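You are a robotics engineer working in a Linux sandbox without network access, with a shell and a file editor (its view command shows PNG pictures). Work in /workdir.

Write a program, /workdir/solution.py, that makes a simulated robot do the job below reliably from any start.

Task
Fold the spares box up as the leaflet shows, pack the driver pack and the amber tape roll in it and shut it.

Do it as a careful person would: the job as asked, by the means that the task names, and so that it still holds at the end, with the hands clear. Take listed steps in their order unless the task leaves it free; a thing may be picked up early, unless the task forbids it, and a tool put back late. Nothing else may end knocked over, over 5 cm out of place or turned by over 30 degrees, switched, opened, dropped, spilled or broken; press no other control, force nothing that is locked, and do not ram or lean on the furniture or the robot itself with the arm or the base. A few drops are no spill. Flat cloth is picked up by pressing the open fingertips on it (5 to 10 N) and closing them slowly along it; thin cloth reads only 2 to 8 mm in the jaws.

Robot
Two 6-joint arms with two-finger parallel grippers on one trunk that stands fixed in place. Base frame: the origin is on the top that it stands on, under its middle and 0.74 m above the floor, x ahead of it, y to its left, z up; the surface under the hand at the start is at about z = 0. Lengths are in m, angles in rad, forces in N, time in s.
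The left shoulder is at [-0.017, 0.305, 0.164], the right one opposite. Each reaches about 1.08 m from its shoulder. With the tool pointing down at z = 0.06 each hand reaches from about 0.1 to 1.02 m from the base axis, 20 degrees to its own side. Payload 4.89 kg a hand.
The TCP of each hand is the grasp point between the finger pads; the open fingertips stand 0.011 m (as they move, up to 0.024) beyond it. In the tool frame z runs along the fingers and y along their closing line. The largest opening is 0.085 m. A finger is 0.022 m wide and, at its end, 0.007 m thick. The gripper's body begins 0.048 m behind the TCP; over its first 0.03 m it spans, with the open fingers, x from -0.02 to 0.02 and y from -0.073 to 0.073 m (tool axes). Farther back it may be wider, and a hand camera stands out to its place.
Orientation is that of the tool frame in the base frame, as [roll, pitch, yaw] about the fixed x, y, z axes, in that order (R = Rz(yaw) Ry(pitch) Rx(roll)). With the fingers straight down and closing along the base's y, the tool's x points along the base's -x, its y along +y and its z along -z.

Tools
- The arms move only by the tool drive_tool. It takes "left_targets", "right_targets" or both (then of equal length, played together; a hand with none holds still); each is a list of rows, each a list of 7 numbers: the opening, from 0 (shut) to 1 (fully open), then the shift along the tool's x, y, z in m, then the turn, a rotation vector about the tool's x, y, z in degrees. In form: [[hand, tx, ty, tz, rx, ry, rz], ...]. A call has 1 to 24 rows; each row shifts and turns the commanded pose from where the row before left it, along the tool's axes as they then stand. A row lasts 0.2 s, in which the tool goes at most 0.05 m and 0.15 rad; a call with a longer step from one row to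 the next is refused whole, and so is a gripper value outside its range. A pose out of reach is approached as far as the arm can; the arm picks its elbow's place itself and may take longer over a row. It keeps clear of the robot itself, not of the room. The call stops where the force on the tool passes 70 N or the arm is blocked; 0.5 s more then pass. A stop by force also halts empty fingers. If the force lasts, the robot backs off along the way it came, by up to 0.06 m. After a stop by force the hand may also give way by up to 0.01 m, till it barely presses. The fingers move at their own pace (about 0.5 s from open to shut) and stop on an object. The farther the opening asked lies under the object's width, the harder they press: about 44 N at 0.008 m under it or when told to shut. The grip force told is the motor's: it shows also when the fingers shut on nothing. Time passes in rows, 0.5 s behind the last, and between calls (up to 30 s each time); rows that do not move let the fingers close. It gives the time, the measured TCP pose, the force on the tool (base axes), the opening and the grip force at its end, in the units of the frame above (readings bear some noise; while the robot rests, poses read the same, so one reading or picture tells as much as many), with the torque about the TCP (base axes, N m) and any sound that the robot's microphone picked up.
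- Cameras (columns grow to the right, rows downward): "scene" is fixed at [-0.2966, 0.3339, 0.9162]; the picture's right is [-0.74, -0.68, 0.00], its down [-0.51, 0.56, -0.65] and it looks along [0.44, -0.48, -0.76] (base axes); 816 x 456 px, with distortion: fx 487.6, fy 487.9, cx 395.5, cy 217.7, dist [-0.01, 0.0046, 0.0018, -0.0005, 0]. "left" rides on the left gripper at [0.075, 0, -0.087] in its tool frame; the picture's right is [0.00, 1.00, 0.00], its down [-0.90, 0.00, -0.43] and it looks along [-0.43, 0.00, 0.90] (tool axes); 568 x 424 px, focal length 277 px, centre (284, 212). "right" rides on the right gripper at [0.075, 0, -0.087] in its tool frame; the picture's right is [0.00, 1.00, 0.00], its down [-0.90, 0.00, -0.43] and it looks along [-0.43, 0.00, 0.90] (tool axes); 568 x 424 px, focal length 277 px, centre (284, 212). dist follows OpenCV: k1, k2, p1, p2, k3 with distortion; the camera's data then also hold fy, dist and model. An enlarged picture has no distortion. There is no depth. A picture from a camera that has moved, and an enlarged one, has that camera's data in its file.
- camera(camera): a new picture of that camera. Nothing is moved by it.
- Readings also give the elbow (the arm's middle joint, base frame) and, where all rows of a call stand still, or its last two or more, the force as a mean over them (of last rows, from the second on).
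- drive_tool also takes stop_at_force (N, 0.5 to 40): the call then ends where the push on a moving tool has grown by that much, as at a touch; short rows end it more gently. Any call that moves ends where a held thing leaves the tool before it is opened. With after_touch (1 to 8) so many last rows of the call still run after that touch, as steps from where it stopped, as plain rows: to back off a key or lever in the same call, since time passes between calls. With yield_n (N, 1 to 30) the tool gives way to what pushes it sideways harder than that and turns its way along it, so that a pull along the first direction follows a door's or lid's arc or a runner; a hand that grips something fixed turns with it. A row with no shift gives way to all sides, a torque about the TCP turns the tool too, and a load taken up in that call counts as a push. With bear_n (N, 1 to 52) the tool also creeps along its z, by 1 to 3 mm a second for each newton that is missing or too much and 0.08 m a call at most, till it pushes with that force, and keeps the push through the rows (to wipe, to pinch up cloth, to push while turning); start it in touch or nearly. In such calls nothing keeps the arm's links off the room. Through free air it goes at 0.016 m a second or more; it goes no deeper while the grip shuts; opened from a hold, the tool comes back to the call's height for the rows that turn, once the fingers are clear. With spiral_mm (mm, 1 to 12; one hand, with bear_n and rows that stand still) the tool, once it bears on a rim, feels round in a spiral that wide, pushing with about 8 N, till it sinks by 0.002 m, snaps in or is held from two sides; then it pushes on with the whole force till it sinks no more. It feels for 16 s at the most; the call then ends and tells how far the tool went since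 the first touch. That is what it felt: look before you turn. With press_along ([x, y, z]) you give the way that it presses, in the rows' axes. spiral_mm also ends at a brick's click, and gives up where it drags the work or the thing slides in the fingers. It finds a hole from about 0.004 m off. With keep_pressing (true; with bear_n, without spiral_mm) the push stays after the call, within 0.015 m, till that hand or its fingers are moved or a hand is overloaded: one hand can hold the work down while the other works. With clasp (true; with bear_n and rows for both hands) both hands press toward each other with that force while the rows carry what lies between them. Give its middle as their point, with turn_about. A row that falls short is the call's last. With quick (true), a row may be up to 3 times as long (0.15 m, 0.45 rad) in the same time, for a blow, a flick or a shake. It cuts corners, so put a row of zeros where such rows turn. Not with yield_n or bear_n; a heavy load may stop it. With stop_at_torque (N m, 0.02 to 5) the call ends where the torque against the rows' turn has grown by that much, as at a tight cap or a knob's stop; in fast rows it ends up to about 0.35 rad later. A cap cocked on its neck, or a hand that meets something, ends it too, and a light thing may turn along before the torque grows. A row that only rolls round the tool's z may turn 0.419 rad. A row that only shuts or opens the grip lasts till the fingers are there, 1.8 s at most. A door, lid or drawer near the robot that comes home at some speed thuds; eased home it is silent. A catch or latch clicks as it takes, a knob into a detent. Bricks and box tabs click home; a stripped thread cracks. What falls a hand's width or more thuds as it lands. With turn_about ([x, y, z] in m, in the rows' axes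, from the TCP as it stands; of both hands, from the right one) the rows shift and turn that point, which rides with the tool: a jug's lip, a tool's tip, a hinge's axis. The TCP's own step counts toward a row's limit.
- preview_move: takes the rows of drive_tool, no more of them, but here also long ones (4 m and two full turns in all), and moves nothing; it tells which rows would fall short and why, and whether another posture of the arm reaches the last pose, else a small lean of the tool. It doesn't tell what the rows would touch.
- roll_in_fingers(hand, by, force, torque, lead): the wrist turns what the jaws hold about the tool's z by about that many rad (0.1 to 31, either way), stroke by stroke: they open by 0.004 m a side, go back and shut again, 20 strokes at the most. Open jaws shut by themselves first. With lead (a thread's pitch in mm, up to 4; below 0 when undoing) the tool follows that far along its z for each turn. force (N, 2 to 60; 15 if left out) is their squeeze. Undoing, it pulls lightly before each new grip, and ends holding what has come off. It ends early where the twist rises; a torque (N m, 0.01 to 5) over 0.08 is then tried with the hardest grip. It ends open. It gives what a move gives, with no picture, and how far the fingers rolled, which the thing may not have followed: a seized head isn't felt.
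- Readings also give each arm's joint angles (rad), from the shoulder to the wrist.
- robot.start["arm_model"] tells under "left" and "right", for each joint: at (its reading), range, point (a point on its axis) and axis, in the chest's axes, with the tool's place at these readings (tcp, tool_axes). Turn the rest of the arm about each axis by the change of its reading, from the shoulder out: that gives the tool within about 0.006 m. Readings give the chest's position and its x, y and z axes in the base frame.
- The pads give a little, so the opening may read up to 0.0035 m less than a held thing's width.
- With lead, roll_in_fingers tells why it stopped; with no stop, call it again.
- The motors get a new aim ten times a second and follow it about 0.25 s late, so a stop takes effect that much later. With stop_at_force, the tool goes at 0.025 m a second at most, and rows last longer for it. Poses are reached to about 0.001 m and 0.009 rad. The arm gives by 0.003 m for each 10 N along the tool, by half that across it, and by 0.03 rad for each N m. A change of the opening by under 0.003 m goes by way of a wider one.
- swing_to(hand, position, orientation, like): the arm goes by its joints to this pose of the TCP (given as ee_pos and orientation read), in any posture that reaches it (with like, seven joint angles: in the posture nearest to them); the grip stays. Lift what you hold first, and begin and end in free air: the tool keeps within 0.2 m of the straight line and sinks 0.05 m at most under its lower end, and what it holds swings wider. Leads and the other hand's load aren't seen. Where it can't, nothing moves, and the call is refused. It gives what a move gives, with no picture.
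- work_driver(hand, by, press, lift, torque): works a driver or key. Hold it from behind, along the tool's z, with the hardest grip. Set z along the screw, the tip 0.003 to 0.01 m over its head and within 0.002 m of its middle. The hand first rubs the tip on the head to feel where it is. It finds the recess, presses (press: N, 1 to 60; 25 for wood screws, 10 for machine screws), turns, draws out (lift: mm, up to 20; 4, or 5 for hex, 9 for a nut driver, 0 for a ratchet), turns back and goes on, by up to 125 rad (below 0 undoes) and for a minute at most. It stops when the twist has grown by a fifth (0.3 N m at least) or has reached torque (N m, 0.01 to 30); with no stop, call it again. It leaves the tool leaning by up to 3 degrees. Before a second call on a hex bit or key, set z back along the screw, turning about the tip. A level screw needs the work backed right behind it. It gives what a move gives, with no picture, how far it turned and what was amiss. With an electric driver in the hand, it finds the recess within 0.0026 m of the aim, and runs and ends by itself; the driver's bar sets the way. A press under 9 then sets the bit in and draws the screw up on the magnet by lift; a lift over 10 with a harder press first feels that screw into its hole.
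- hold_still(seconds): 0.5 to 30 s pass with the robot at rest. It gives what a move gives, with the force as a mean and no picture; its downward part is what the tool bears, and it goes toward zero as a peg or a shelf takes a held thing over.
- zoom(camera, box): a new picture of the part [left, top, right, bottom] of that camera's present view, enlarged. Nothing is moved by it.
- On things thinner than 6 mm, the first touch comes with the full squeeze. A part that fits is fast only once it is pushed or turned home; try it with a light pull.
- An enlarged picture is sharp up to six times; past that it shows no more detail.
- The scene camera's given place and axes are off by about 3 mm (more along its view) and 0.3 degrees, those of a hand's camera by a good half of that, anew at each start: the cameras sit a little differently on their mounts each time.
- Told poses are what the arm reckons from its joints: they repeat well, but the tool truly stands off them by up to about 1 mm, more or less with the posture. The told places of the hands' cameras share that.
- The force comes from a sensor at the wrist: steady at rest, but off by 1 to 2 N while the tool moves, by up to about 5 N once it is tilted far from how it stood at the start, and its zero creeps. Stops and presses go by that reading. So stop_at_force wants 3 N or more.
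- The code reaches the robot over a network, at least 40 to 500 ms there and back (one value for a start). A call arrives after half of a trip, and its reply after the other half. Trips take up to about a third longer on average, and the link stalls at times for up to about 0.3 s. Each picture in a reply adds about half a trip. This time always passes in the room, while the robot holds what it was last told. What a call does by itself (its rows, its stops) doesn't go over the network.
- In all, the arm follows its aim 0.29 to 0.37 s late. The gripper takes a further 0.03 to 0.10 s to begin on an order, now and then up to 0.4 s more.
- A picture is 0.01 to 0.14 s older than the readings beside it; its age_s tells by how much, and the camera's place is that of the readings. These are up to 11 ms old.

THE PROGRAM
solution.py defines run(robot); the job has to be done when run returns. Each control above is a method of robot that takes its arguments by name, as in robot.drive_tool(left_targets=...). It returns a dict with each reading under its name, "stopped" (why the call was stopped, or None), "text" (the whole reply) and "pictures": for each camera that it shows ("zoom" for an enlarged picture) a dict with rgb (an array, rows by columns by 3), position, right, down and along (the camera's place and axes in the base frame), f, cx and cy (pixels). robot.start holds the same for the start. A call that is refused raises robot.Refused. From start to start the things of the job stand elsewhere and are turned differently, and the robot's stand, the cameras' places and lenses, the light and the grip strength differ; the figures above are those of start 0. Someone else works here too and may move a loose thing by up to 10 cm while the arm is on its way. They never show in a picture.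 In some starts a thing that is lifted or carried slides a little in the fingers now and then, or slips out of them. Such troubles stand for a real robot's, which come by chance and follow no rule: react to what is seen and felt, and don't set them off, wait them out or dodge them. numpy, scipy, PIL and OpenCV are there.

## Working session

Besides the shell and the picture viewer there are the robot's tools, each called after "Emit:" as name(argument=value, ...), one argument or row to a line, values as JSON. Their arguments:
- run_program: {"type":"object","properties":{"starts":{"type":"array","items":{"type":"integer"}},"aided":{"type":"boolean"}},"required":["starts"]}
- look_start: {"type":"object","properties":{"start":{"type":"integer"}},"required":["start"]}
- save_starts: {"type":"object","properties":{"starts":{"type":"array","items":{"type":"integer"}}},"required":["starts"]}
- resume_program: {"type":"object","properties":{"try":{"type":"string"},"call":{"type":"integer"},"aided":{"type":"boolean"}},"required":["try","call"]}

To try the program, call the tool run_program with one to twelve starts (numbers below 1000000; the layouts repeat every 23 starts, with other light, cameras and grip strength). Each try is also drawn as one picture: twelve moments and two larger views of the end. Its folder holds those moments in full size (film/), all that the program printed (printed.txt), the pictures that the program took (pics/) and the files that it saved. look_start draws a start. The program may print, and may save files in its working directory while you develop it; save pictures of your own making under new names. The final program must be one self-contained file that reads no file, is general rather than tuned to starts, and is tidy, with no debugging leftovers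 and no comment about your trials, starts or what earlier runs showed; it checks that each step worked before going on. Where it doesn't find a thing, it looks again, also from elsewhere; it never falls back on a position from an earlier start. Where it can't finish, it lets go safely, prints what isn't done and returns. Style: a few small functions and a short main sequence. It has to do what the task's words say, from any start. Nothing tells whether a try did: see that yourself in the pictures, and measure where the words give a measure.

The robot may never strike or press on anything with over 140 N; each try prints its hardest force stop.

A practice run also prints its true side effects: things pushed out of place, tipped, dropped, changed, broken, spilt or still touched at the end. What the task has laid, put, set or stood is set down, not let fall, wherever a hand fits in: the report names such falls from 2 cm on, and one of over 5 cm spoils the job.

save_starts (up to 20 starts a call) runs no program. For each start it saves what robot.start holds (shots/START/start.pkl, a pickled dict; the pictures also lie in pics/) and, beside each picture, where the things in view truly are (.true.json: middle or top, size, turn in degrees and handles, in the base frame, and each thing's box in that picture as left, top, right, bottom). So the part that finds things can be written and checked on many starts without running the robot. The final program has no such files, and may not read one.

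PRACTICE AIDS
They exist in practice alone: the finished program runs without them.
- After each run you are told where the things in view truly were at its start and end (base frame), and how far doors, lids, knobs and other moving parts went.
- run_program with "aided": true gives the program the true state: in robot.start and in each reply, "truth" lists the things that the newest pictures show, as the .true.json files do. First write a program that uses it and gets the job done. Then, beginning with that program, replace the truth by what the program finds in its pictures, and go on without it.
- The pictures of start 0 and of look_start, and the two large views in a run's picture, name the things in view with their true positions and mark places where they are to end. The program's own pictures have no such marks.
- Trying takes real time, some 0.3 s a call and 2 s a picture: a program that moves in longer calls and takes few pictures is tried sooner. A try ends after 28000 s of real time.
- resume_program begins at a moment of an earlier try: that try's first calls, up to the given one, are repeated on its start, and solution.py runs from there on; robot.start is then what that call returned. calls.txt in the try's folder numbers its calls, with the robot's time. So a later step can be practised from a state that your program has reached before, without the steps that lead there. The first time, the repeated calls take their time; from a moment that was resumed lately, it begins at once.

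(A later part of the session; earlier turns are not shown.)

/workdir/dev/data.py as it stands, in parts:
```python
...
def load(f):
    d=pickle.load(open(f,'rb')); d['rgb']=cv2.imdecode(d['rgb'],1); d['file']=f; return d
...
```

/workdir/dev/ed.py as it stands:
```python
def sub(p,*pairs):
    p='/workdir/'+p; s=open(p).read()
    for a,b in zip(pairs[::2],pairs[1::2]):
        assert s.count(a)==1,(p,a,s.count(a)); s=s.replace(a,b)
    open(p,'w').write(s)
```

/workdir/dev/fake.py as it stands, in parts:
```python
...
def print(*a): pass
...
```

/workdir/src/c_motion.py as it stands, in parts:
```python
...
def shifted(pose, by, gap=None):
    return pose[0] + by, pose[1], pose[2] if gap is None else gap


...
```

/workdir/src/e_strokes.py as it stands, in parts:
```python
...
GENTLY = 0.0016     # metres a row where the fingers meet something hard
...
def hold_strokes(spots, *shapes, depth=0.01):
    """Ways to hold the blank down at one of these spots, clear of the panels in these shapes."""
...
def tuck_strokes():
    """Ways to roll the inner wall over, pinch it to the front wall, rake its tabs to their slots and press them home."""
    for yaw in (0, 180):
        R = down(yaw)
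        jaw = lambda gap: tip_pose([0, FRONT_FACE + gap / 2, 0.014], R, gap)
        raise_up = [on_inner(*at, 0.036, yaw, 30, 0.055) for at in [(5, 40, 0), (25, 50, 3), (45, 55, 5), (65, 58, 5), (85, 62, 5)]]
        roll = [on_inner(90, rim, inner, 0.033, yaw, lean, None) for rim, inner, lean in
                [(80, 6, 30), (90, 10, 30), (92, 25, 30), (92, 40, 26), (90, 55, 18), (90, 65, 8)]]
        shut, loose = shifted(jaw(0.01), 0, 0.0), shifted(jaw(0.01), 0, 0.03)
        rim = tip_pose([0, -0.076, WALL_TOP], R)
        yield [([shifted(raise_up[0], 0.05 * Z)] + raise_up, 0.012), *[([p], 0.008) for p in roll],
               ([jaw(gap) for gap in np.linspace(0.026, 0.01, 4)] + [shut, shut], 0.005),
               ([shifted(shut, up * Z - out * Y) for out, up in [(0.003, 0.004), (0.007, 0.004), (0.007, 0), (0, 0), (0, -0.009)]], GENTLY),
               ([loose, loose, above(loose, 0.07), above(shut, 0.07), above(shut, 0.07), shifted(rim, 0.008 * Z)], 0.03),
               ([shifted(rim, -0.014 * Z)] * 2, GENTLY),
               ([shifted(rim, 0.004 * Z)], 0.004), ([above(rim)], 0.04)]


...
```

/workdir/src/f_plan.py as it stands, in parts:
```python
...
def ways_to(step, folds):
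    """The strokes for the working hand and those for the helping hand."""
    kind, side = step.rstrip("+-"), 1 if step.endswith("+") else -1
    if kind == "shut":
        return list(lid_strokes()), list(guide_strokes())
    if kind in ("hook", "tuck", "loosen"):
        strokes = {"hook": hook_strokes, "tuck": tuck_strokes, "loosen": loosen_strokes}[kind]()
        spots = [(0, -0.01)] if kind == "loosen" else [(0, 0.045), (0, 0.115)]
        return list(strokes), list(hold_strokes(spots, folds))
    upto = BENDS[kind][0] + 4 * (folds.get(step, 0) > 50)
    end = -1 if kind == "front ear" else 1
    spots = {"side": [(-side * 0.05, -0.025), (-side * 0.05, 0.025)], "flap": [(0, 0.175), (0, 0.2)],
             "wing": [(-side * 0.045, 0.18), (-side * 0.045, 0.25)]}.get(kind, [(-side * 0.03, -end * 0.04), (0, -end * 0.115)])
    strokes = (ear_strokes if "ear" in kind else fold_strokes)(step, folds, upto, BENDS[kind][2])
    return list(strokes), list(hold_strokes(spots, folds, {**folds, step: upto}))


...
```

```bash
cd /workdir; dev/l | tail -17; python3 - <<'E'
import pickle,glob
for d in sorted(glob.glob('runs/08[27]_*')):
    r=pickle.load(open(d+'/p010.pkl','rb'))['reading']; print(d[9:],r['left_grasp_force'],r['right_grasp_force'],end='; ')
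E
```

```text
r9 e=0,-1,10 F=4,5,26 o=0 g=19 <> 0.361 0.214 158.0  IN=41
l10 e=-1,1,1 F=-3,3,1 o=33 g=2 <>  IN=42
r11 e=0,-2,10 F=1,2,25 o=0 g=19 <>  IN=50
l12 e=0,0,0 F=-2,2,3 o=26 g=1 <>  IN=53
l13 e=-1,2,3 F=-1,7,9 o=22 g=19 <>  RIM=96 IN=64
l14 e=-1,3,3 F=0,12,11 o=20 g=23 <>  RIM=89 IN=74
l15 e=0,3,5 F=0,16,14 o=9 g=26 <> 0.361 0.217 158.0  S+=89 FR=90 RIM=72 IN=108
    ! t=576 left  heard: click, click 
l16 e=0,-3,10 F=5,-6,29 o=10 g=27 heard: click, click <> 0.361 0.216 158.0  RIM=80 IN=100
l17 e=0,0,0 F=-1,0,-1 o=30 g=0 <>  IN=99
l18 e=1,0,0 F=0,0,-1 o=0 g=21 <>  
l19 e=0,0,12 F=9,4,36 o=0 g=21 <>  RIM=95 IN=84
l20 e=0,0,-1 F=-1,0,-1 o=0 g=21 <>  
l21 e=0,0,-1 F=0,0,-1 o=0 g=21 <>  
r22 e=1,0,-1 F=0,1,0 o=0 g=22 <> 0.36 0.214 158.0  
r23 e=1,0,0 F=-1,1,0 o=0 g=22 <>  
end t 591.8 cpu 6
start0 35.2 35.6; start10 17.3 12.1; start12 15.3 16.2; start2 25.0 24.3; start4 21.2 23.8; start5 17.4 16.9; start7 30.4 31.0; start9 33.0 33.2; start13 21.4 22.0; start15 26.1 27.8; start16 22.4 24.1; start17 16.5 16.6; start18 26.8 26.4; start19 27.9 27.5; start20 36.0 35.5; start21 31.2 33.6; start22 21.9 21.9; start24 19.6 18.4; start25 24.0 24.8; start37 23.5 25.4; 
```

```bash
cd /workdir/dev && python3 - <<'E'
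from ed import sub
sub('src/e_strokes.py','FRONT_FACE + gap / 2, 0.014]','FRONT_FACE + gap / 2, 0.007]','np.linspace(0.026, 0.01, 4)','np.linspace(0.034, 0.01, 6)')
E
cd ..; dev/at 87 17 tuck; dev/b spy state res t2
```

```text
220 560.9 s camera tuck [  0.253   0.014 161.19 ] {'front': 26, 'rim': 43, 'inner': 6, 'back': 0, 'lid': 0, 'flap': 0, 'wing-': 0, 'side-': 84, 'front ear-': 80, 'back ear-': 90, 'wing+': 0, 'side+': 83, 'front ear+': 80, 'back ear+': 88}
```

Emit:
resume_program(
  try="087_start17",
  call=220,
  aided=true,
)

```text
start 17: the program ran to its end; ended at 623 s after 48 calls; force stops 1, the hardest at 70 N; side effects: spares box is still touched; spares box back is still touched; picture: runs/096_start17/film.png
truly, at the start (base frame, m): spares box middle [0.126, -0.174, 0.002], turned 169.0 degrees; driver pack middle [0.086, 0.184, 0.009], turned -161.0 degrees; spares box inside top [0.126, -0.176, 0.003], turned 169.0 degrees; amber tape roll middle [0.259, 0.094, 0.008], turned 9.0 degrees; box leaflet middle [0.521, -0.107, 0.133], turned -104.0 degrees; motor carton middle [0.63, -0.74, 0.06], turned -94.0 degrees; spares box left lid wing middle [0.187, -0.402, 0.002], turned to 0.0 degrees (shut 90.0, open 0.0)
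truly, at the end (base frame, m): spares box middle [0.253, 0.018, 0.002], turned 161.0 degrees; driver pack middle [0.086, 0.184, 0.009], turned -161.0 degrees; spares box inside top [0.253, 0.016, 0.003], turned 161.0 degrees; spares box inner wall middle [0.277, 0.088, 0.029], turned to 99.1 degrees (shut 90.0, open 0.0); spares box front wall middle [0.279, 0.095, 0.027], turned to 89.5 degrees (shut 90.0, open 0.0); spares box back wall middle [0.219, -0.084, 0.002], turned to -0.0 degrees (shut 90.0, open 0.0); spares box wall top middle [0.278, 0.092, 0.053], turned to 79.9 degrees (shut 90.0, open 0.0); spares box right front ear middle [0.223, 0.11, 0.028], turned to 89.6 degrees (shut 90.0, open 0.0); spares box left back ear middle [0.283, -0.076, 0.028], turned to 89.0 degrees (shut 90.0, open 0.0); spares box right back ear middle [0.173, -0.038, 0.028], turned to 90.6 degrees (shut 90.0, open 0.0); spares box lid middle [0.187, -0.181, 0.002], turned to 0.0 degrees (shut 90.0, open 0.0); spares box left side middle [0.335, -0.01, 0.027], turned to 89.0 degrees (shut 90.0, open 0.0); spares box right side middle [0.171, 0.045, 0.027], turned to 88.8 degrees (shut 90.0, open 0.0); spares box left lid wing middle [0.282, -0.216, 0.002], turned to 0.1 degrees (shut 90.0, open 0.0); spares box right lid wing middle [0.089, -0.152, 0.002], turned to 0.1 degrees (shut 90.0, open 0.0); spares box lid flap middle [0.156, -0.273, 0.002], turned to 0.0 degrees (shut 90.0, open 0.0)
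truly, parts that move: spares box left lid wing turns from 90 (shut) to 0 (open) degrees: 0 at the start, 0 to 0.1 on the way, 0.1 at the end; spares box right back ear turns from 90 (shut) to 0 (open) degrees: 90.6 at the start, 90.6 to 90.6 on the way, 90.6 at the end; spares box right side turns from 90 (shut) to 0 (open) degrees: 82.3 at the start, 81.1 to 90.3 on the way, 88.8 at the end; spares box left back ear turns from 90 (shut) to 0 (open) degrees: 89.1 at the start, 89 to 89.1 on the way, 89 at the end; spares box right front ear turns from 90 (shut) to 0 (open) degrees: 82.8 at the start, 82.8 to 99.2 on the way, 89.6 at the end; spares box back wall turns from 90 (shut) to 0 (open) degrees: 0 at the start, 0 to 0 on the way, -0 at the end; spares box left side turns from 90 (shut) to 0 (open) degrees: 84.5 at the start, 83.5 to 90.1 on the way, 89 at the end; spares box inner wall turns from 90 (shut) to 0 (open) degrees: 1.4 at the start, 1.4 to 109.1 on the way, 99.1 at the end
```

```bash
cd /workdir; dev/l | tail -16
```

```text
  FAILED in fold : the left arm was held up (stopped in row 2 (left hand): the 
^^^^^^^^^^^^^^^^^^^^^^
  File "solution.py", line 1594, in perform
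    try: _perform(*a)
         ~~~~~~~~^^^^
  File "solution.py", line 1285, in perform
    rig.drive(hand, [shifted(pose, lift * Z) for pose in in_base(frame, poses)], amount) if poses else rig.wait(amount)
    ~~~~~~~~~^^^^^^^^^^^^^^^^^^^^^^^^^^^^^^^^^^^^^^^^^^^^^^^^^^^^^^^^^^^^^^^^^^^^^^^^^^^
  File "solution.py", line 1599, in drive
    _drive(rig,hand,poses[i:i+SPLIT],*a); show(rig,hand[0]+str(VERB[0]),[hand]); peek(rig,hand,save=f'v{VERB[0]:02d}'); VERB[0]+=1
    ~~~~~~^^^^^^^^^^^^^^^^^^^^^^^^^^^^^^
  File "solution.py", line 339, in drive
    raise Failed(f"the {hand} arm was held up ({stop or 'out of reach'})")
<run_path>.Failed: the left arm was held up (stopped in row 2 (left hand): the force on the tool passed its limit at 70 N (the readings are from after the stop); the commanded pose is now the measured one)

end t 622.7 cpu 5
```

```bash
cd /workdir; dev/l | grep -B10 FAILED
```

```text
r12 e=-1,-1,10 F=-2,2,30 o=0 g=12 <>  RIM=97 IN=51
r13 e=-1,-1,10 F=-2,2,29 o=0 g=12 <>  
l14 e=0,0,0 F=3,3,2 o=26 g=2 <>  IN=53
l15 e=-1,0,1 F=-2,-1,2 o=26 g=7 <>  FR=89 IN=62
l16 e=-1,3,1 F=1,10,5 o=20 g=18 <>  RIM=82 IN=85
l17 e=-1,2,1 F=1,9,5 o=20 g=16 <>  RIM=80 IN=87
l18 e=0,3,2 F=1,11,5 o=9 g=22 <> 0.253 0.018 162.0  RIM=71 IN=109
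    ! t=621 left  heard: click, click 
l19 e=0,-3,10 F=7,-12,29 o=9 g=22 heard: click, click <> 0.253 0.018 161.0  FR=90 RIM=80 IN=101
    ! t=623 left stopped in row 2 (left hand): the force on the tool passed its limit a [0.2786 0.0884 0.0266]
  FAILED in fold : the left arm was held up (stopped in row 2 (left hand): the 
```

```bash
cd /workdir/dev && python3 - <<'E'
from ed import sub
sub('src/e_strokes.py','''               ([shifted(shut, up * Z - out * Y) for out, up in [(0.003, 0.004), (0.007, 0.004), (0.007, 0), (0, 0), (0, -0.009)]], GENTLY),
''','''               ([shifted(shut, (up * Z - out * Y) / 1000) for out, up in [(3, 4), (8, 4), (8, 0), (1, 0), (1, -4), (1, 1)]], GENTLY),
''')
sub('src/f_plan.py','list(hold_strokes(spots, folds))','list(hold_strokes(spots, folds, depth=0.013))')
E
cat fake.py; cat zz.py; cd ..; dev/b spy
```

```text
import sys,json,glob,pickle,time,traceback,multiprocessing as mp
exec(open('/workdir/dev/lay.py').read().split("if __name__")[0])
np.set_printoptions(precision=2,suppress=True,linewidth=200)
class Fake:
    class Refused(Exception): pass
    def __init__(s,k):
        d=pickle.load(open(f'/workdir/shots/{k}/start.pkl','rb')); s.t=0; s.calls=0
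        s.P={h:(np.array(d[h+'_ee_pos']),Rotation.from_euler('xyz',d[h+'_orientation']).as_matrix(),0.085) for h in HANDS}; s.start=s.rep()
    def rep(s):
        r={'stopped':None,'text':'click','t':s.t}
        for h,(p,R,g) in s.P.items():
            q=joints_for(h,p,R)
            r.update({h+'_ee_pos':p,h+'_orientation':Rotation.from_matrix(R).as_euler('xyz'),h+'_opening':g,h+'_contact_force':[0,0,20],h+'_joint angles':np.insert(q,2,0)})
        return r
    def drive_tool(s,**k):
        for h in HANDS:
            for row in k.get(h+'_targets',[]):
                p,R,g=s.P[h]; s.P[h]=(p+R@row[1:4],R@Rotation.from_rotvec(np.radians(row[4:])).as_matrix(),row[0]*0.085); s.t+=0.2
        s.t+=0.7; s.calls+=1; return s.rep()
    def hold_still(s,seconds): s.t+=seconds; return s.rep()
def make(k):
    l=layout(k); rig=Rig(Fake(k)); rig.box=l['box']; rig.room.leaflet=l['leaflet']; y=l['box'][1]
    if k in (1,6):
        rig.room.walls=(-1.5,{1:0.535,6:0.78}[k]); rig.room.to_edge={1:0.29,6:0.39}[k]-MAP[...,0]; rig.room.leaflet=np.array({1:(-0.17,-0.25,95),6:(-0.04,0,85)}[k],float)
    else:
        w={12:-0.58,14:-0.58}.get(k,max(y-0.72,-0.92)); rig.room.walls=(w,1.5); rig.room.to_edge=np.minimum(MAP[...,0]+0.1,w+1.42-MAP[...,1])
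        rig.room.to_clutter=np.hypot(np.maximum(0.54-MAP[...,0],0),np.maximum(MAP[...,1]-(w+0.3),0))
    for h in HANDS: rig.drive(h,[shifted(rig.aim[h],(0.42-rig.aim[h][0][2])*Z,0.0)])
    return rig,l
def snap(rig,h=0): return []
def look(rig,*s):
    rig.gather(watch_poses(rig, box_spheres(rig.box, rig.folds, 0.1, 0)[:, :3])); rig.box=rig.box+rig.random.normal(size=3)*[0.0015,0.0015,0.4]; return []
def find(*a): return None
def confirm(rig): pass
def locate(*a): pass
OUT=[]
import builtins
def print(*a): pass
def logged(name,f):
    g=globals()[name]
    def h(rig,*a):
        try: r=g(rig,*a); OUT.append(f(rig,*a)); return r
        except Failed as e: OUT.append(f' [{name} {a[0] if name!="slide_box" else a[0][0]}: {e}]'); raise
    globals()[name]=h
logged('fold',lambda *a:'.'); logged('slide_box',lambda rig,s:' (%.2f,%.2f,%.0f)'%tuple(rig.box)); logged('carry',lambda rig,n,t:' '+n[-4:]+'>%.2f,%.2f'%tuple(rig.items[n][:2]))
Rig.opening=lambda s,h: s.reading[h+'_opening'] or 0.05
def sim(k):
    rig,l=make(k); OUT[:]=['%d: (%.2f,%.2f,%.0f)'%(k,*rig.box)]; t=time.time(); rig.room.bare_around=np.minimum(0.7-MAP[...,0],rig.room.to_edge); rig.random=np.random.default_rng(SEED)
    rig.items={n:l[s] for n,s in ((PACK,'pack'),(ROLL,'roll')) if l[s] is not None}
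    try:
        look(rig); rig.packed=set(SIZES)-set(rig.items); tries=collections.Counter()
        while st:=steps_left(rig): attempt(rig,st,tries)
    except Exception as e:
        OUT.append(f' FAIL {e!r} {[f.name for f in traceback.extract_tb(e.__traceback__)][1:]}')
    builtins.print(''.join(OUT),'cpu',round(time.time()-t),'t',round(rig.robot.t),flush=True)
import os; SEED=int(os.environ.get('SEED',0))
if __name__=='__main__':
    with mp.Pool(2) as p: p.map(sim,[int(a) for a in sys.argv[1:]] or range(23),1)
exec(open('/workdir/dev/fake.py').read().split("if __name__=='__main__'")[0])
_s=slide_box
def slide_box(rig,st):
    try: _s(rig,st)
    except Failed:
        print=builtins.print
        card=box_spheres((0,0,0),rig.folds,0.04,0); print(list(rig.box),card_room(rig,rig.box,card))
        n=0
        for way in slides(rig,steps_left(rig),True):
            n+=1
            if n<6: print(len(way),way[-1],solo(rig,list(handle_strokes(rig.folds)),way)[:2])
        print(n); raise SystemExit
sim(1)
```

Emit:
run_program(
  starts=[1,3,6,8,10,11,12,17,18,24],
  aided=true,
)

```text
start 1: the program ran to its end; ended at 129 s after 61 calls; force stops 0; side effects: none; picture: runs/097_start1/film.png
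truly, at the start (base frame, m): spares box middle [0.02, -0.24, 0.002], turned -18.0 degrees; driver pack middle [0.207, -0.422, 0.009], turned -19.0 degrees; spares box inside top [0.02, -0.238, 0.003], turned -18.0 degrees; amber tape roll middle [0.115, -0.649, 0.008], turned 26.0 degrees; spares box right lid wing middle [0.181, -0.068, 0.002], turned to 0.0 degrees (shut 90.0, open 0.0); spares box right back ear middle [0.159, -0.172, 0.002], turned to 0.0 degrees (shut 90.0, open 0.0); spares box lid flap middle [0.113, 0.052, 0.002], turned to 0.0 degrees (shut 90.0, open 0.0)
truly, at the end (base frame, m): spares box middle [0.02, -0.24, 0.002], turned -18.0 degrees; driver pack middle [0.207, -0.422, 0.009], turned -19.0 degrees; spares box inside top [0.02, -0.238, 0.003], turned -18.0 degrees; amber tape roll middle [0.115, -0.649, 0.008], turned 26.0 degrees; spares box back wall middle [0.052, -0.138, 0.002], turned to -0.0 degrees (shut 90.0, open 0.0); spares box lid middle [0.083, -0.04, 0.002], turned to 0.0 degrees (shut 90.0, open 0.0); spares box right back ear middle [0.159, -0.172, 0.002], turned to 0.0 degrees (shut 90.0, open 0.0); spares box right lid wing middle [0.181, -0.068, 0.002], turned to 0.0 degrees (shut 90.0, open 0.0); spares box left back ear middle [-0.054, -0.104, 0.002], turned to 0.0 degrees (shut 90.0, open 0.0); spares box left lid wing middle [-0.013, -0.007, 0.002], turned to 0.0 degrees (shut 90.0, open 0.0); spares box right side middle [0.127, -0.274, 0.002], turned to 0.0 degrees (shut 90.0, open 0.0); spares box lid flap middle [0.113, 0.052, 0.002], turned to 0.0 degrees (shut 90.0, open 0.0); spares box left side middle [-0.087, -0.206, 0.002], turned to 0.0 degrees (shut 90.0, open 0.0); spares box front wall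 middle [-0.013, -0.342, 0.002], turned to -0.0 degrees (shut 90.0, open 0.0); spares box right front ear middle [0.094, -0.376, 0.002], turned to -0.0 degrees (shut 90.0, open 0.0); spares box wall top middle [-0.021, -0.37, 0.002], turned to -0.0 degrees (shut 90.0, open 0.0)
truly, parts that move: spares box right lid wing turns from 90 (shut) to 0 (open) degrees: 0 at the start, 0 to 0 on the way, 0 at the end; spares box right back ear turns from 90 (shut) to 0 (open) degrees: 0 at the start, 0 to 0 on the way, 0 at the end; spares box lid flap turns from 90 (shut) to 0 (open) degrees: 0 at the start, 0 to 0 on the way, 0 at the end; spares box lid turns from 90 (shut) to 0 (open) degrees: 0 at the start, 0 to 0 on the way, 0 at the end; spares box back wall turns from 90 (shut) to 0 (open) degrees: -0 at the start, -0 to -0 on the way, -0 at the end; spares box right side turns from 90 (shut) to 0 (open) degrees: 0 at the start, 0 to 0 on the way, 0 at the end; spares box left lid wing turns from 90 (shut) to 0 (open) degrees: 0 at the start, 0 to 0 on the way, 0 at the end; spares box left back ear turns from 90 (shut) to 0 (open) degrees: 0 at the start, 0 to 0 on the way, 0 at the end

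start 3: the program ran to its end; ended at 1008 s after 471 calls; force stops 0; side effects: none; picture: runs/097_start3/film.png
truly, at the start (base frame, m): spares box middle [0.179, -0.08, 0.002], turned -146.0 degrees; driver pack middle [0.31, 0.153, 0.009], turned 61.0 degrees; spares box inside top [0.18, -0.081, 0.003], turned -146.0 degrees; amber tape roll middle [0.125, 0.164, 0.008], turned 0.0 degrees; box leaflet middle [0.539, -0.031, 0.133], turned -72.0 degrees; spares box left lid wing middle [0.383, -0.198, 0.002], turned to 0.0 degrees (shut 90.0, open 0.0); spares box left back ear middle [0.332, -0.105, 0.002], turned to 0.0 degrees (shut 90.0, open 0.0); spares box lid middle [0.297, -0.253, 0.002], turned to 0.0 degrees (shut 90.0, open 0.0); spares box left side middle [0.272, -0.016, 0.002], turned to 0.0 degrees (shut 90.0, open 0.0); spares box lid flap middle [0.352, -0.333, 0.002], turned to 0.0 degrees (shut 90.0, open 0.0); spares box back wall middle [0.24, -0.168, 0.002], turned to -0.0 degrees (shut 90.0, open 0.0)
truly, at the end (base frame, m): spares box middle [0.335, 0.245, 0.002], turned 147.0 degrees; spares box right lid wing middle [0.265, 0.286, 0.034], turned to 93.4 degrees (shut 90.0, open 0.0); spares box lid middle [0.331, 0.239, 0.053], turned to 91.8 degrees (shut 90.0, open 0.0); spares box right side middle [0.262, 0.292, 0.027], turned to 89.4 degrees (shut 90.0, open 0.0); spares box wall top middle [0.378, 0.31, 0.052], turned to 91.7 degrees (shut 90.0, open 0.0); spares box back wall middle [0.289, 0.175, 0.027], turned to 87.5 degrees (shut 90.0, open 0.0); spares box right back ear middle [0.243, 0.211, 0.027], turned to 89.4 degrees (shut 90.0, open 0.0); spares box left lid wing middle [0.401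, 0.197, 0.034], turned to 90.4 degrees (shut 90.0, open 0.0); spares box lid flap middle [0.373, 0.303, 0.033], turned to 87.7 degrees (shut 90.0, open 0.0); spares box inner wall middle [0.376, 0.307, 0.027], turned to 87.5 degrees (shut 90.0, open 0.0); spares box left side middle [0.407, 0.197, 0.027], turned to 89.4 degrees (shut 90.0, open 0.0); spares box front wall middle [0.38, 0.313, 0.027], turned to 89.4 degrees (shut 90.0, open 0.0); box leaflet middle [0.539, -0.031, 0.133], turned -72.0 degrees
truly, parts that move: spares box left lid wing turns from 90 (shut) to 0 (open) degrees: 0 at the start, 0 to 161.6 on the way, 90.4 at the end; spares box left back ear turns from 90 (shut) to 0 (open) degrees: 0 at the start, -21.7 to 149.2 on the way, 89.4 at the end; spares box lid turns from 90 (shut) to 0 (open) degrees: 0 at the start, -2.6 to 91.8 on the way, 91.8 at the end; spares box left side turns from 90 (shut) to 0 (open) degrees: 0 at the start, 0 to 143.9 on the way, 89.4 at the end; spares box lid flap turns from 90 (shut) to 0 (open) degrees: 0 at the start, 0 to 128.3 on the way, 87.7 at the end; spares box back wall turns from 90 (shut) to 0 (open) degrees: -0 at the start, -0.5 to 90.5 on the way, 87.5 at the end; spares box left front ear turns from 90 (shut) to 0 (open) degrees: -0 at the start, -21.8 to 138.5 on the way, 89.6 at the end; spares box front wall turns from 90 (shut) to 0 (open) degrees: -0 at the start, -0.1 to 90.2 on the way, 89.4 at the end

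start 6: the program ran to its end; ended at 1052 s after 452 calls; force stops 1, the hardest at 70 N; side effects: none; picture: runs/097_start6/film.png
truly, at the start (base frame, m): spares box middle [0.222, 0.001, 0.002], turned -37.0 degrees; driver pack middle [0.051, -0.194, 0.009], turned -41.0 degrees; spares box inside top [0.223, 0.003, 0.003], turned -37.0 degrees; amber tape roll middle [0.325, -0.196, 0.008], turned 6.0 degrees; spares box right lid wing middle [0.431, 0.109, 0.002], turned to 0.0 degrees (shut 90.0, open 0.0); spares box right back ear middle [0.375, 0.019, 0.002], turned to 0.0 degrees (shut 90.0, open 0.0); spares box lid middle [0.348, 0.168, 0.002], turned to -0.0 degrees (shut 90.0, open 0.0); spares box lid flap middle [0.407, 0.246, 0.002], turned to 0.0 degrees (shut 90.0, open 0.0); spares box right side middle [0.311, -0.066, 0.002], turned to 0.0 degrees (shut 90.0, open 0.0); spares box back wall middle [0.286, 0.087, 0.002], turned to -0.0 degrees (shut 90.0, open 0.0)
truly, at the end (base frame, m): spares box middle [0.292, -0.082, 0.002], turned 5.0 degrees; spares box wall top middle [0.298, -0.16, 0.052], turned to 93.5 degrees (shut 90.0, open 0.0); spares box left lid wing middle [0.211, -0.085, 0.034], turned to 95.7 degrees (shut 90.0, open 0.0); spares box lid middle [0.291, -0.074, 0.054], turned to 91.6 degrees (shut 90.0, open 0.0); spares box right lid wing middle [0.373, -0.071, 0.034], turned to 90.8 degrees (shut 90.0, open 0.0); spares box left side middle [0.205, -0.089, 0.027], turned to 89.8 degrees (shut 90.0, open 0.0); spares box lid flap middle [0.297, -0.152, 0.034], turned to 87.9 degrees (shut 90.0, open 0.0); spares box right side middle [0.378, -0.075, 0.027], turned to 89.8 degrees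 (shut 90.0, open 0.0); spares box back wall middle [0.285, 0.001, 0.027], turned to 87.5 degrees (shut 90.0, open 0.0); spares box inner wall middle [0.298, -0.156, 0.027], turned to 85.7 degrees (shut 90.0, open 0.0); spares box front wall middle [0.298, -0.163, 0.027], turned to 89.5 degrees (shut 90.0, open 0.0)
truly, parts that move: spares box right lid wing turns from 90 (shut) to 0 (open) degrees: 0 at the start, 0 to 158.5 on the way, 90.8 at the end; spares box right back ear turns from 90 (shut) to 0 (open) degrees: 0 at the start, -23.9 to 147.2 on the way, 89.4 at the end; spares box lid turns from 90 (shut) to 0 (open) degrees: -0 at the start, -2.6 to 91.6 on the way, 91.6 at the end; spares box lid flap turns from 90 (shut) to 0 (open) degrees: 0 at the start, 0 to 128.2 on the way, 87.9 at the end; spares box right side turns from 90 (shut) to 0 (open) degrees: 0 at the start, 0 to 144.7 on the way, 89.8 at the end; spares box back wall turns from 90 (shut) to 0 (open) degrees: -0 at the start, -0.2 to 90.5 on the way, 87.5 at the end; spares box left back ear turns from 90 (shut) to 0 (open) degrees: 0 at the start, -10.2 to 151.3 on the way, 89.4 at the end; spares box left side turns from 90 (shut) to 0 (open) degrees: -0 at the start, -0 to 139.5 on the way, 89.8 at the end

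start 8: the program ran to its end; ended at 1080 s after 460 calls; force stops 1, the hardest at 70 N; side effects: none; picture: runs/097_start8/film.png
truly, at the start (base frame, m): spares box middle [0.094, -0.157, 0.002], turned 168.0 degrees; driver pack middle [0.145, 0.138, 0.009], turned 166.0 degrees; spares box inside top [0.094, -0.159, 0.003], turned 168.0 degrees; amber tape roll middle [0.289, 0.036, 0.008], turned 73.0 degrees; box leaflet middle [0.519, -0.136, 0.133], turned -108.0 degrees; motor carton middle [0.63, -0.74, 0.06], turned -94.0 degrees; spares box left front ear middle [0.226, -0.076, 0.002], turned to -0.0 degrees (shut 90.0, open 0.0)
truly, at the end (base frame, m): spares box middle [0.294, 0.118, 0.002], turned 142.0 degrees; spares box inside top [0.293, 0.117, 0.003], turned 142.0 degrees; spares box wall top middle [0.343, 0.18, 0.052], turned to 91.8 degrees (shut 90.0, open 0.0); spares box lid middle [0.29, 0.113, 0.053], turned to 92.2 degrees (shut 90.0, open 0.0); spares box right lid wing middle [0.228, 0.166, 0.033], turned to 92.3 degrees (shut 90.0, open 0.0); spares box right side middle [0.226, 0.172, 0.027], turned to 89.5 degrees (shut 90.0, open 0.0); spares box left lid wing middle [0.356, 0.064, 0.033], turned to 90.3 degrees (shut 90.0, open 0.0); spares box lid flap middle [0.338, 0.173, 0.032], turned to 87.4 degrees (shut 90.0, open 0.0); spares box left side middle [0.362, 0.065, 0.027], turned to 90.1 degrees (shut 90.0, open 0.0); spares box right back ear middle [0.2, 0.093, 0.027], turned to 89.4 degrees (shut 90.0, open 0.0); spares box inner wall middle [0.341, 0.177, 0.027], turned to 87.4 degrees (shut 90.0, open 0.0); spares box front wall middle [0.345, 0.182, 0.027], turned to 89.4 degrees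 (shut 90.0, open 0.0); spares box back wall middle [0.243, 0.054, 0.027], turned to 87.5 degrees (shut 90.0, open 0.0); box leaflet middle [0.519, -0.136, 0.133], turned -108.0 degrees
truly, parts that move: spares box left front ear turns from 90 (shut) to 0 (open) degrees: -0 at the start, -13.3 to 143 on the way, 89.6 at the end; spares box left side turns from 90 (shut) to 0 (open) degrees: 0 at the start, 0 to 141 on the way, 90.1 at the end; spares box front wall turns from 90 (shut) to 0 (open) degrees: -0 at the start, -0.1 to 90.5 on the way, 89.4 at the end; spares box back wall turns from 90 (shut) to 0 (open) degrees: -0 at the start, -0.5 to 90.5 on the way, 87.5 at the end; spares box right side turns from 90 (shut) to 0 (open) degrees: 0 at the start, 0 to 141.2 on the way, 89.5 at the end; spares box wall top turns from 90 (shut) to 0 (open) degrees: -0 at the start, -0 to 97.1 on the way, 91.8 at the end; spares box right front ear turns from 90 (shut) to 0 (open) degrees: -0 at the start, -13.7 to 141 on the way, 89.6 at the end; spares box left back ear turns from 90 (shut) to 0 (open) degrees: 0 at the start, -13.3 to 152.9 on the way, 89.5 at the end

start 10: the program ran to its end; ended at 1220 s after 475 calls; force stops 0; side effects: none; picture: runs/097_start10/film.png
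truly, at the start (base frame, m): spares box middle [0.202, -0.149, 0.002], turned -161.0 degrees; driver pack middle [0.233, 0.182, 0.009], turned 29.0 degrees; spares box inside top [0.202, -0.151, 0.003], turned -161.0 degrees; amber tape roll middle [0.114, 0.123, 0.008], turned -52.0 degrees; box leaflet middle [0.497, -0.112, 0.133], turned -93.0 degrees; spares box left lid wing middle [0.367, -0.318, 0.002], turned to 0.0 degrees (shut 90.0, open 0.0); spares box lid flap middle [0.301, -0.44, 0.002], turned to 0.0 degrees (shut 90.0, open 0.0); spares box left back ear middle [0.342, -0.214, 0.002], turned to 0.0 degrees (shut 90.0, open 0.0); spares box lid middle [0.269, -0.347, 0.002], turned to 0.0 degrees (shut 90.0, open 0.0); motor carton middle [0.68, -0.69, 0.06], turned -94.0 degrees; spares box back wall middle [0.236, -0.251, 0.002], turned to -0.0 degrees (shut 90.0, open 0.0); spares box left side middle [0.308, -0.113, 0.002], turned to 0.0 degrees (shut 90.0, open 0.0)
truly, at the end (base frame, m): spares box wall top middle [0.386, 0.329, 0.052], turned to 92.0 degrees (shut 90.0, open 0.0); spares box lid middle [0.337, 0.259, 0.053], turned to 92.1 degrees (shut 90.0, open 0.0); spares box left lid wing middle [0.406, 0.215, 0.033], turned to 90.1 degrees (shut 90.0, open 0.0); spares box right lid wing middle [0.273, 0.308, 0.033], turned to 92.3 degrees (shut 90.0, open 0.0); spares box left side middle [0.412, 0.215, 0.027], turned to 89.5 degrees (shut 90.0, open 0.0); spares box right side middle [0.27, 0.315, 0.027], turned to 89.5 degrees (shut 90.0, open 0.0); spares box lid flap middle [0.382, 0.322, 0.032], turned to 87.5 degrees (shut 90.0, open 0.0); spares box inner wall middle [0.384, 0.326, 0.027], turned to 87.2 degrees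 (shut 90.0, open 0.0); spares box front wall middle [0.388, 0.332, 0.027], turned to 89.4 degrees (shut 90.0, open 0.0); spares box back wall middle [0.294, 0.197, 0.027], turned to 87.5 degrees (shut 90.0, open 0.0); box leaflet middle [0.497, -0.112, 0.133], turned -93.0 degrees
truly, parts that move: spares box left lid wing turns from 90 (shut) to 0 (open) degrees: 0 at the start, 0 to 158.1 on the way, 90.1 at the end; spares box lid flap turns from 90 (shut) to 0 (open) degrees: 0 at the start, 0 to 126.8 on the way, 87.5 at the end; spares box left back ear turns from 90 (shut) to 0 (open) degrees: 0 at the start, -12.7 to 150.2 on the way, 89.4 at the end; spares box lid turns from 90 (shut) to 0 (open) degrees: 0 at the start, -2.7 to 92.1 on the way, 92.1 at the end; spares box back wall turns from 90 (shut) to 0 (open) degrees: -0 at the start, -0.5 to 90.5 on the way, 87.5 at the end; spares box left side turns from 90 (shut) to 0 (open) degrees: 0 at the start, 0 to 140.7 on the way, 89.5 at the end; spares box right lid wing turns from 90 (shut) to 0 (open) degrees: 0 at the start, 0 to 154.6 on the way, 92.3 at the end; spares box right back ear turns from 90 (shut) to 0 (open) degrees: 0 at the start, -14.8 to 151.2 on the way, 89.4 at the end

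start 11: the program ran to its end; ended at 1181 s after 457 calls; force stops 1, the hardest at 70 N; side effects: none; picture: runs/097_start11/film.png
truly, at the start (base frame, m): spares box middle [0.087, -0.202, 0.002], turned 150.0 degrees; driver pack middle [0.162, 0.053, 0.009], turned 115.0 degrees; spares box inside top [0.086, -0.203, 0.003], turned 150.0 degrees; amber tape roll middle [0.163, 0.164, 0.008], turned 148.0 degrees; box leaflet middle [0.431, -0.23, 0.133], turned -98.0 degrees; spares box left side middle [0.183, -0.259, 0.002], turned to 0.0 degrees (shut 90.0, open 0.0)
truly, at the end (base frame, m): spares box middle [0.389, 0.198, 0.002], turned 131.0 degrees; spares box lid middle [0.384, 0.193, 0.054], turned to 91.7 degrees (shut 90.0, open 0.0); spares box right lid wing middle [0.334, 0.257, 0.034], turned to 93.9 degrees (shut 90.0, open 0.0); spares box right side middle [0.333, 0.264, 0.027], turned to 89.6 degrees (shut 90.0, open 0.0); spares box wall top middle [0.449, 0.249, 0.052], turned to 92.4 degrees (shut 90.0, open 0.0); spares box left lid wing middle [0.44, 0.133, 0.034], turned to 90.2 degrees (shut 90.0, open 0.0); spares box back wall middle [0.326, 0.144, 0.027], turned to 87.5 degrees (shut 90.0, open 0.0); spares box left side middle [0.446, 0.132, 0.027], turned to 89.6 degrees (shut 90.0, open 0.0); spares box lid flap middle [0.443, 0.244, 0.034], turned to 87.9 degrees (shut 90.0, open 0.0); spares box inner wall middle [0.446, 0.246, 0.027], turned to 86.8 degrees (shut 90.0, open 0.0); spares box front wall middle [0.451, 0.251, 0.027], turned to 89.4 degrees (shut 90.0, open 0.0); box leaflet middle [0.431, -0.23, 0.133], turned -98.0 degrees
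truly, parts that move: spares box left side turns from 90 (shut) to 0 (open) degrees: 0 at the start, 0 to 141.8 on the way, 89.6 at the end; spares box left front ear turns from 90 (shut) to 0 (open) degrees: -0 at the start, -15 to 138.4 on the way, 89.6 at the end; spares box inner wall turns from 90 (shut) to 0 (open) degrees: -0 at the start, -0 to 109 on the way, 86.8 at the end; spares box wall top turns from 90 (shut) to 0 (open) degrees: -0 at the start, -0 to 94.5 on the way, 92.4 at the end; spares box front wall turns from 90 (shut) to 0 (open) degrees: -0 at the start, -0.1 to 90.5 on the way, 89.4 at the end; spares box left back ear turns from 90 (shut) to 0 (open) degrees: 0 at the start, -35.9 to 152.3 on the way, 89.6 at the end; spares box right side turns from 90 (shut) to 0 (open) degrees: 0 at the start, 0 to 141.4 on the way, 89.6 at the end; spares box back wall turns from 90 (shut) to 0 (open) degrees: -0 at the start, -0.3 to 90.5 on the way, 87.5 at the end

start 12: the program ran to its end; ended at 1133 s after 502 calls; force stops 0; side effects: none; picture: runs/097_start12/film.png
truly, at the start (base frame, m): spares box middle [0.082, 0.158, 0.002], turned -179.0 degrees; driver pack middle [0.211, 0.404, 0.009], turned 177.0 degrees; spares box inside top [0.082, 0.157, 0.003], turned -179.0 degrees; amber tape roll middle [0.285, 0.263, 0.008], turned -175.0 degrees; box leaflet middle [0.49, 0.103, 0.133], turned -109.0 degrees; spares box left back ear middle [0.196, 0.054, 0.002], turned to 0.0 degrees (shut 90.0, open 0.0); spares box left lid wing middle [0.188, -0.052, 0.002], turned to 0.0 degrees (shut 90.0, open 0.0); spares box left side middle [0.194, 0.161, 0.002], turned to 0.0 degrees (shut 90.0, open 0.0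)
truly, at the end (base frame, m): spares box middle [0.276, 0.151, 0.002], turned 165.0 degrees; spares box wall top middle [0.296, 0.227, 0.052], turned to 92.6 degrees (shut 90.0, open 0.0); spares box lid middle [0.274, 0.144, 0.053], turned to 92.2 degrees (shut 90.0, open 0.0); spares box lid flap middle [0.294, 0.219, 0.032], turned to 87.5 degrees (shut 90.0, open 0.0); spares box inner wall middle [0.295, 0.223, 0.027], turned to 86.6 degrees (shut 90.0, open 0.0); spares box front wall middle [0.297, 0.23, 0.027], turned to 89.5 degrees (shut 90.0, open 0.0); spares box back wall middle [0.254, 0.072, 0.027], turned to 87.5 degrees (shut 90.0, open 0.0); spares box right lid wing middle [0.196, 0.169, 0.033], turned to 89.9 degrees (shut 90.0, open 0.0); spares box right side middle [0.192, 0.174, 0.027], turned to 89.6 degrees (shut 90.0, open 0.0); spares box left lid wing middle [0.352, 0.127, 0.033], turned to 94.5 degrees (shut 90.0, open 0.0); spares box left side middle [0.359, 0.129, 0.027], turned to 89.6 degrees (shut 90.0, open 0.0); box leaflet middle [0.49, 0.103, 0.133], turned -109.0 degrees
truly, parts that move: spares box left back ear turns from 90 (shut) to 0 (open) degrees: 0 at the start, -21.1 to 150.8 on the way, 89.4 at the end; spares box left lid wing turns from 90 (shut) to 0 (open) degrees: 0 at the start, 0 to 158.2 on the way, 94.5 at the end; spares box left side turns from 90 (shut) to 0 (open) degrees: 0 at the start, 0 to 143.7 on the way, 89.6 at the end; spares box front wall turns from 90 (shut) to 0 (open) degrees: -0 at the start, -0.2 to 90.5 on the way, 89.5 at the end; spares box back wall turns from 90 (shut) to 0 (open) degrees: -0 at the start, -0.6 to 90.5 on the way, 87.5 at the end; spares box right side turns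 from 90 (shut) to 0 (open) degrees: 0 at the start, 0 to 142.2 on the way, 89.6 at the end; spares box wall top turns from 90 (shut) to 0 (open) degrees: -0 at the start, -0 to 96.9 on the way, 92.6 at the end; spares box right front ear turns from 90 (shut) to 0 (open) degrees: -0 at the start, -17.1 to 137.3 on the way, 89.6 at the end

start 17: the program ran to its end; ended at 1000 s after 424 calls; force stops 0; side effects: none; picture: runs/097_start17/film.png
truly, at the start (base frame, m): spares box middle [0.126, -0.174, 0.002], turned 169.0 degrees; driver pack middle [0.086, 0.184, 0.009], turned -161.0 degrees; spares box inside top [0.126, -0.176, 0.003], turned 169.0 degrees; amber tape roll middle [0.259, 0.094, 0.008], turned 9.0 degrees; box leaflet middle [0.521, -0.107, 0.133], turned -104.0 degrees; motor carton middle [0.63, -0.74, 0.06], turned -94.0 degrees; spares box left lid wing middle [0.187, -0.402, 0.002], turned to 0.0 degrees (shut 90.0, open 0.0)
truly, at the end (base frame, m): spares box middle [0.332, 0.095, 0.002], turned 168.0 degrees; spares box lid middle [0.331, 0.088, 0.053], turned to 92.1 degrees (shut 90.0, open 0.0); box leaflet middle [0.521, -0.107, 0.133], turned -104.0 degrees; spares box wall top middle [0.348, 0.172, 0.053], turned to 90.5 degrees (shut 90.0, open 0.0); spares box right lid wing middle [0.253, 0.107, 0.033], turned to 93.6 degrees (shut 90.0, open 0.0); spares box lid flap middle [0.347, 0.164, 0.032], turned to 87.5 degrees (shut 90.0, open 0.0); spares box back wall middle [0.316, 0.014, 0.027], turned to 87.5 degrees (shut 90.0, open 0.0); spares box right side middle [0.247, 0.112, 0.027], turned to 89.3 degrees (shut 90.0, open 0.0); spares box left lid wing middle [0.412, 0.075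, 0.033], turned to 90.4 degrees (shut 90.0, open 0.0); spares box inner wall middle [0.347, 0.168, 0.027], turned to 88.7 degrees (shut 90.0, open 0.0); spares box front wall middle [0.349, 0.175, 0.027], turned to 89.4 degrees (shut 90.0, open 0.0); spares box left side middle [0.417, 0.077, 0.027], turned to 89.3 degrees (shut 90.0, open 0.0); spares box left front ear middle [0.405, 0.16, 0.027], turned to 89.6 degrees (shut 90.0, open 0.0)
truly, parts that move: spares box left lid wing turns from 90 (shut) to 0 (open) degrees: 0 at the start, 0 to 160.1 on the way, 90.4 at the end; spares box left side turns from 90 (shut) to 0 (open) degrees: 0 at the start, 0 to 142.8 on the way, 89.3 at the end; spares box right side turns from 90 (shut) to 0 (open) degrees: 0 at the start, 0 to 141.2 on the way, 89.3 at the end; spares box front wall turns from 90 (shut) to 0 (open) degrees: -0 at the start, -0.1 to 90.5 on the way, 89.4 at the end; spares box right front ear turns from 90 (shut) to 0 (open) degrees: -0 at the start, -13.7 to 142.1 on the way, 89.6 at the end; spares box back wall turns from 90 (shut) to 0 (open) degrees: -0 at the start, -0.3 to 90.5 on the way, 87.5 at the end; spares box right back ear turns from 90 (shut) to 0 (open) degrees: 0 at the start, -13.7 to 151.1 on the way, 89.4 at the end; spares box wall top turns from 90 (shut) to 0 (open) degrees: -0 at the start, -0 to 97.5 on the way, 90.5 at the end

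start 18: the program ran to its end; ended at 580 s after 214 calls; force stops 0; side effects: none; picture: runs/097_start18/film.png
truly, at the start (base frame, m): spares box middle [0.161, -0.044, 0.002], turned 173.0 degrees; spares box inside top [0.161, -0.045, 0.003], turned 173.0 degrees; amber tape roll middle [0.254, 0.224, 0.008], turned -159.0 degrees; box leaflet middle [0.532, -0.064, 0.133], turned -70.0 degrees; spares box left front ear middle [0.285, 0.05, 0.002], turned to -0.0 degrees (shut 90.0, open 0.0); spares box left side middle [0.273, -0.057, 0.002], turned to 0.0 degrees (shut 90.0, open 0.0); clogged hot end middle [0.38, 1.07, 0.06], turned -90.0 degrees; spares box left back ear middle [0.26, -0.163, 0.002], turned to 0.0 degrees (shut 90.0, open 0.0); spares box front wall middle [0.174, 0.063, 0.002], turned to -0.0 degrees (shut 90.0, open 0.0); spares box wall top middle [0.177, 0.092, 0.002], turned to -0.0 degrees (shut 90.0, open 0.0); new hot end middle [0.38, 1.11, 0.06], turned -90.0 degrees; spares box inner wall middle [0.181, 0.12, 0.002], turned to -0.0 degrees (shut 90.0, open 0.0)
truly, at the end (base frame, m): spares box middle [0.245, -0.103, 0.002], turned -178.0 degrees; spares box inside top [0.245, -0.105, 0.003], turned -178.0 degrees; amber tape roll middle [0.254, 0.224, 0.008], turned -159.0 degrees; spares box left back ear middle [0.308, -0.178, 0.029], turned to 90.0 degrees (shut 90.0, open 0.0); spares box left side middle [0.333, -0.099, 0.027], turned to 85.0 degrees (shut 90.0, open 0.0); spares box left front ear middle [0.301, -0.018, 0.029], turned to 82.3 degrees (shut 90.0, open 0.0); spares box right side middle [0.156, -0.107, 0.027], turned to 84.6 degrees (shut 90.0, open 0.0); spares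 box right front ear middle [0.181, -0.023, 0.03], turned to 81.6 degrees (shut 90.0, open 0.0); spares box right back ear middle [0.16, -0.213, 0.027], turned to -0.1 degrees (shut 90.0, open 0.0); spares box back wall middle [0.249, -0.21, 0.002], turned to -0.1 degrees (shut 90.0, open 0.0); spares box front wall middle [0.24, 0.004, 0.002], turned to 0.0 degrees (shut 90.0, open 0.0); spares box wall top middle [0.239, 0.033, 0.002], turned to 0.9 degrees (shut 90.0, open 0.0); spares box inner wall middle [0.237, 0.062, 0.002], turned to -0.0 degrees (shut 90.0, open 0.0); spares box lid middle [0.254, -0.312, 0.002], turned to 0.1 degrees (shut 90.0, open 0.0); box leaflet middle [0.532, -0.064, 0.133], turned -70.0 degrees; spares box left lid wing middle [0.355, -0.311, 0.002], turned to 0.0 degrees (shut 90.0, open 0.0)
truly, parts that move: spares box left front ear turns from 90 (shut) to 0 (open) degrees: -0 at the start, -14.9 to 139.1 on the way, 82.3 at the end; spares box left side turns from 90 (shut) to 0 (open) degrees: 0 at the start, 0 to 141.8 on the way, 85 at the end; spares box left back ear turns from 90 (shut) to 0 (open) degrees: 0 at the start, -14.8 to 150.8 on the way, 90 at the end; spares box front wall turns from 90 (shut) to 0 (open) degrees: -0 at the start, -0.1 to 0.1 on the way, 0 at the end; spares box wall top turns from 90 (shut) to 0 (open) degrees: -0 at the start, -0 to 0.9 on the way, 0.9 at the end; spares box inner wall turns from 90 (shut) to 0 (open) degrees: -0 at the start, -0 to -0 on the way, -0 at the end; spares box right front ear turns from 90 (shut) to 0 (open) degrees: -0 at the start, -14.4 to 137.8 on the way, 81.6 at the end; spares box right side turns from 90 (shut) to 0 (open) degrees: 0 at the start, 0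 to 141.5 on the way, 84.6 at the end

start 24: the program ran to its end; ended at 1468 s after 560 calls; force stops 0; side effects: none; picture: runs/097_start24/film.png
truly, at the start (base frame, m): spares box middle [0.02, -0.24, 0.002], turned -18.0 degrees; driver pack middle [0.208, -0.421, 0.009], turned -19.0 degrees; spares box inside top [0.021, -0.238, 0.003], turned -18.0 degrees; amber tape roll middle [0.115, -0.649, 0.008], turned 26.0 degrees; spares box right lid wing middle [0.181, -0.068, 0.002], turned to 0.0 degrees (shut 90.0, open 0.0); spares box right back ear middle [0.159, -0.172, 0.002], turned to 0.0 degrees (shut 90.0, open 0.0); spares box lid flap middle [0.113, 0.052, 0.002], turned to 0.0 degrees (shut 90.0, open 0.0); spares box lid middle [0.083, -0.04, 0.002], turned to 0.0 degrees (shut 90.0, open 0.0)
truly, at the end (base frame, m): spares box middle [0.122, -0.121, 0.002], turned -71.0 degrees; spares box wall top middle [0.048, -0.146, 0.053], turned to 88.8 degrees (shut 90.0, open 0.0); spares box lid middle [0.129, -0.118, 0.053], turned to 92.1 degrees (shut 90.0, open 0.0); spares box lid flap middle [0.055, -0.143, 0.032], turned to 87.5 degrees (shut 90.0, open 0.0); spares box inner wall middle [0.051, -0.145, 0.028], turned to 90.4 degrees (shut 90.0, open 0.0); spares box front wall middle [0.044, -0.147, 0.027], turned to 89.4 degrees (shut 90.0, open 0.0); spares box right lid wing middle [0.152, -0.197, 0.033], turned to 89.9 degrees (shut 90.0, open 0.0); spares box back wall middle [0.2, -0.094, 0.027], turned to 87.5 degrees (shut 90.0, open 0.0); spares box right side middle [0.15, -0.203, 0.027], turned to 89.7 degrees (shut 90.0, open 0.0); spares box left lid wing middle [0.1, -0.043, 0.033],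 turned to 94.9 degrees (shut 90.0, open 0.0); spares box left side middle [0.094, -0.039, 0.027], turned to 89.9 degrees (shut 90.0, open 0.0); box leaflet middle [-0.297, -0.273, 0.133], turned 89.0 degrees
truly, parts that move: spares box right lid wing turns from 90 (shut) to 0 (open) degrees: 0 at the start, 0 to 160.7 on the way, 89.9 at the end; spares box right back ear turns from 90 (shut) to 0 (open) degrees: 0 at the start, -18.9 to 150 on the way, 89.6 at the end; spares box lid flap turns from 90 (shut) to 0 (open) degrees: 0 at the start, 0 to 131.1 on the way, 87.5 at the end; spares box lid turns from 90 (shut) to 0 (open) degrees: 0 at the start, -2.7 to 92.1 on the way, 92.1 at the end; spares box back wall turns from 90 (shut) to 0 (open) degrees: -0 at the start, -0.2 to 90.5 on the way, 87.5 at the end; spares box right side turns from 90 (shut) to 0 (open) degrees: 0 at the start, 0 to 142.9 on the way, 89.7 at the end; spares box left back ear turns from 90 (shut) to 0 (open) degrees: 0 at the start, -13.9 to 150.1 on the way, 89.5 at the end; spares box left side turns from 90 (shut) to 0 (open) degrees: 0 at the start, 0 to 141.3 on the way, 89.9 at the end
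```

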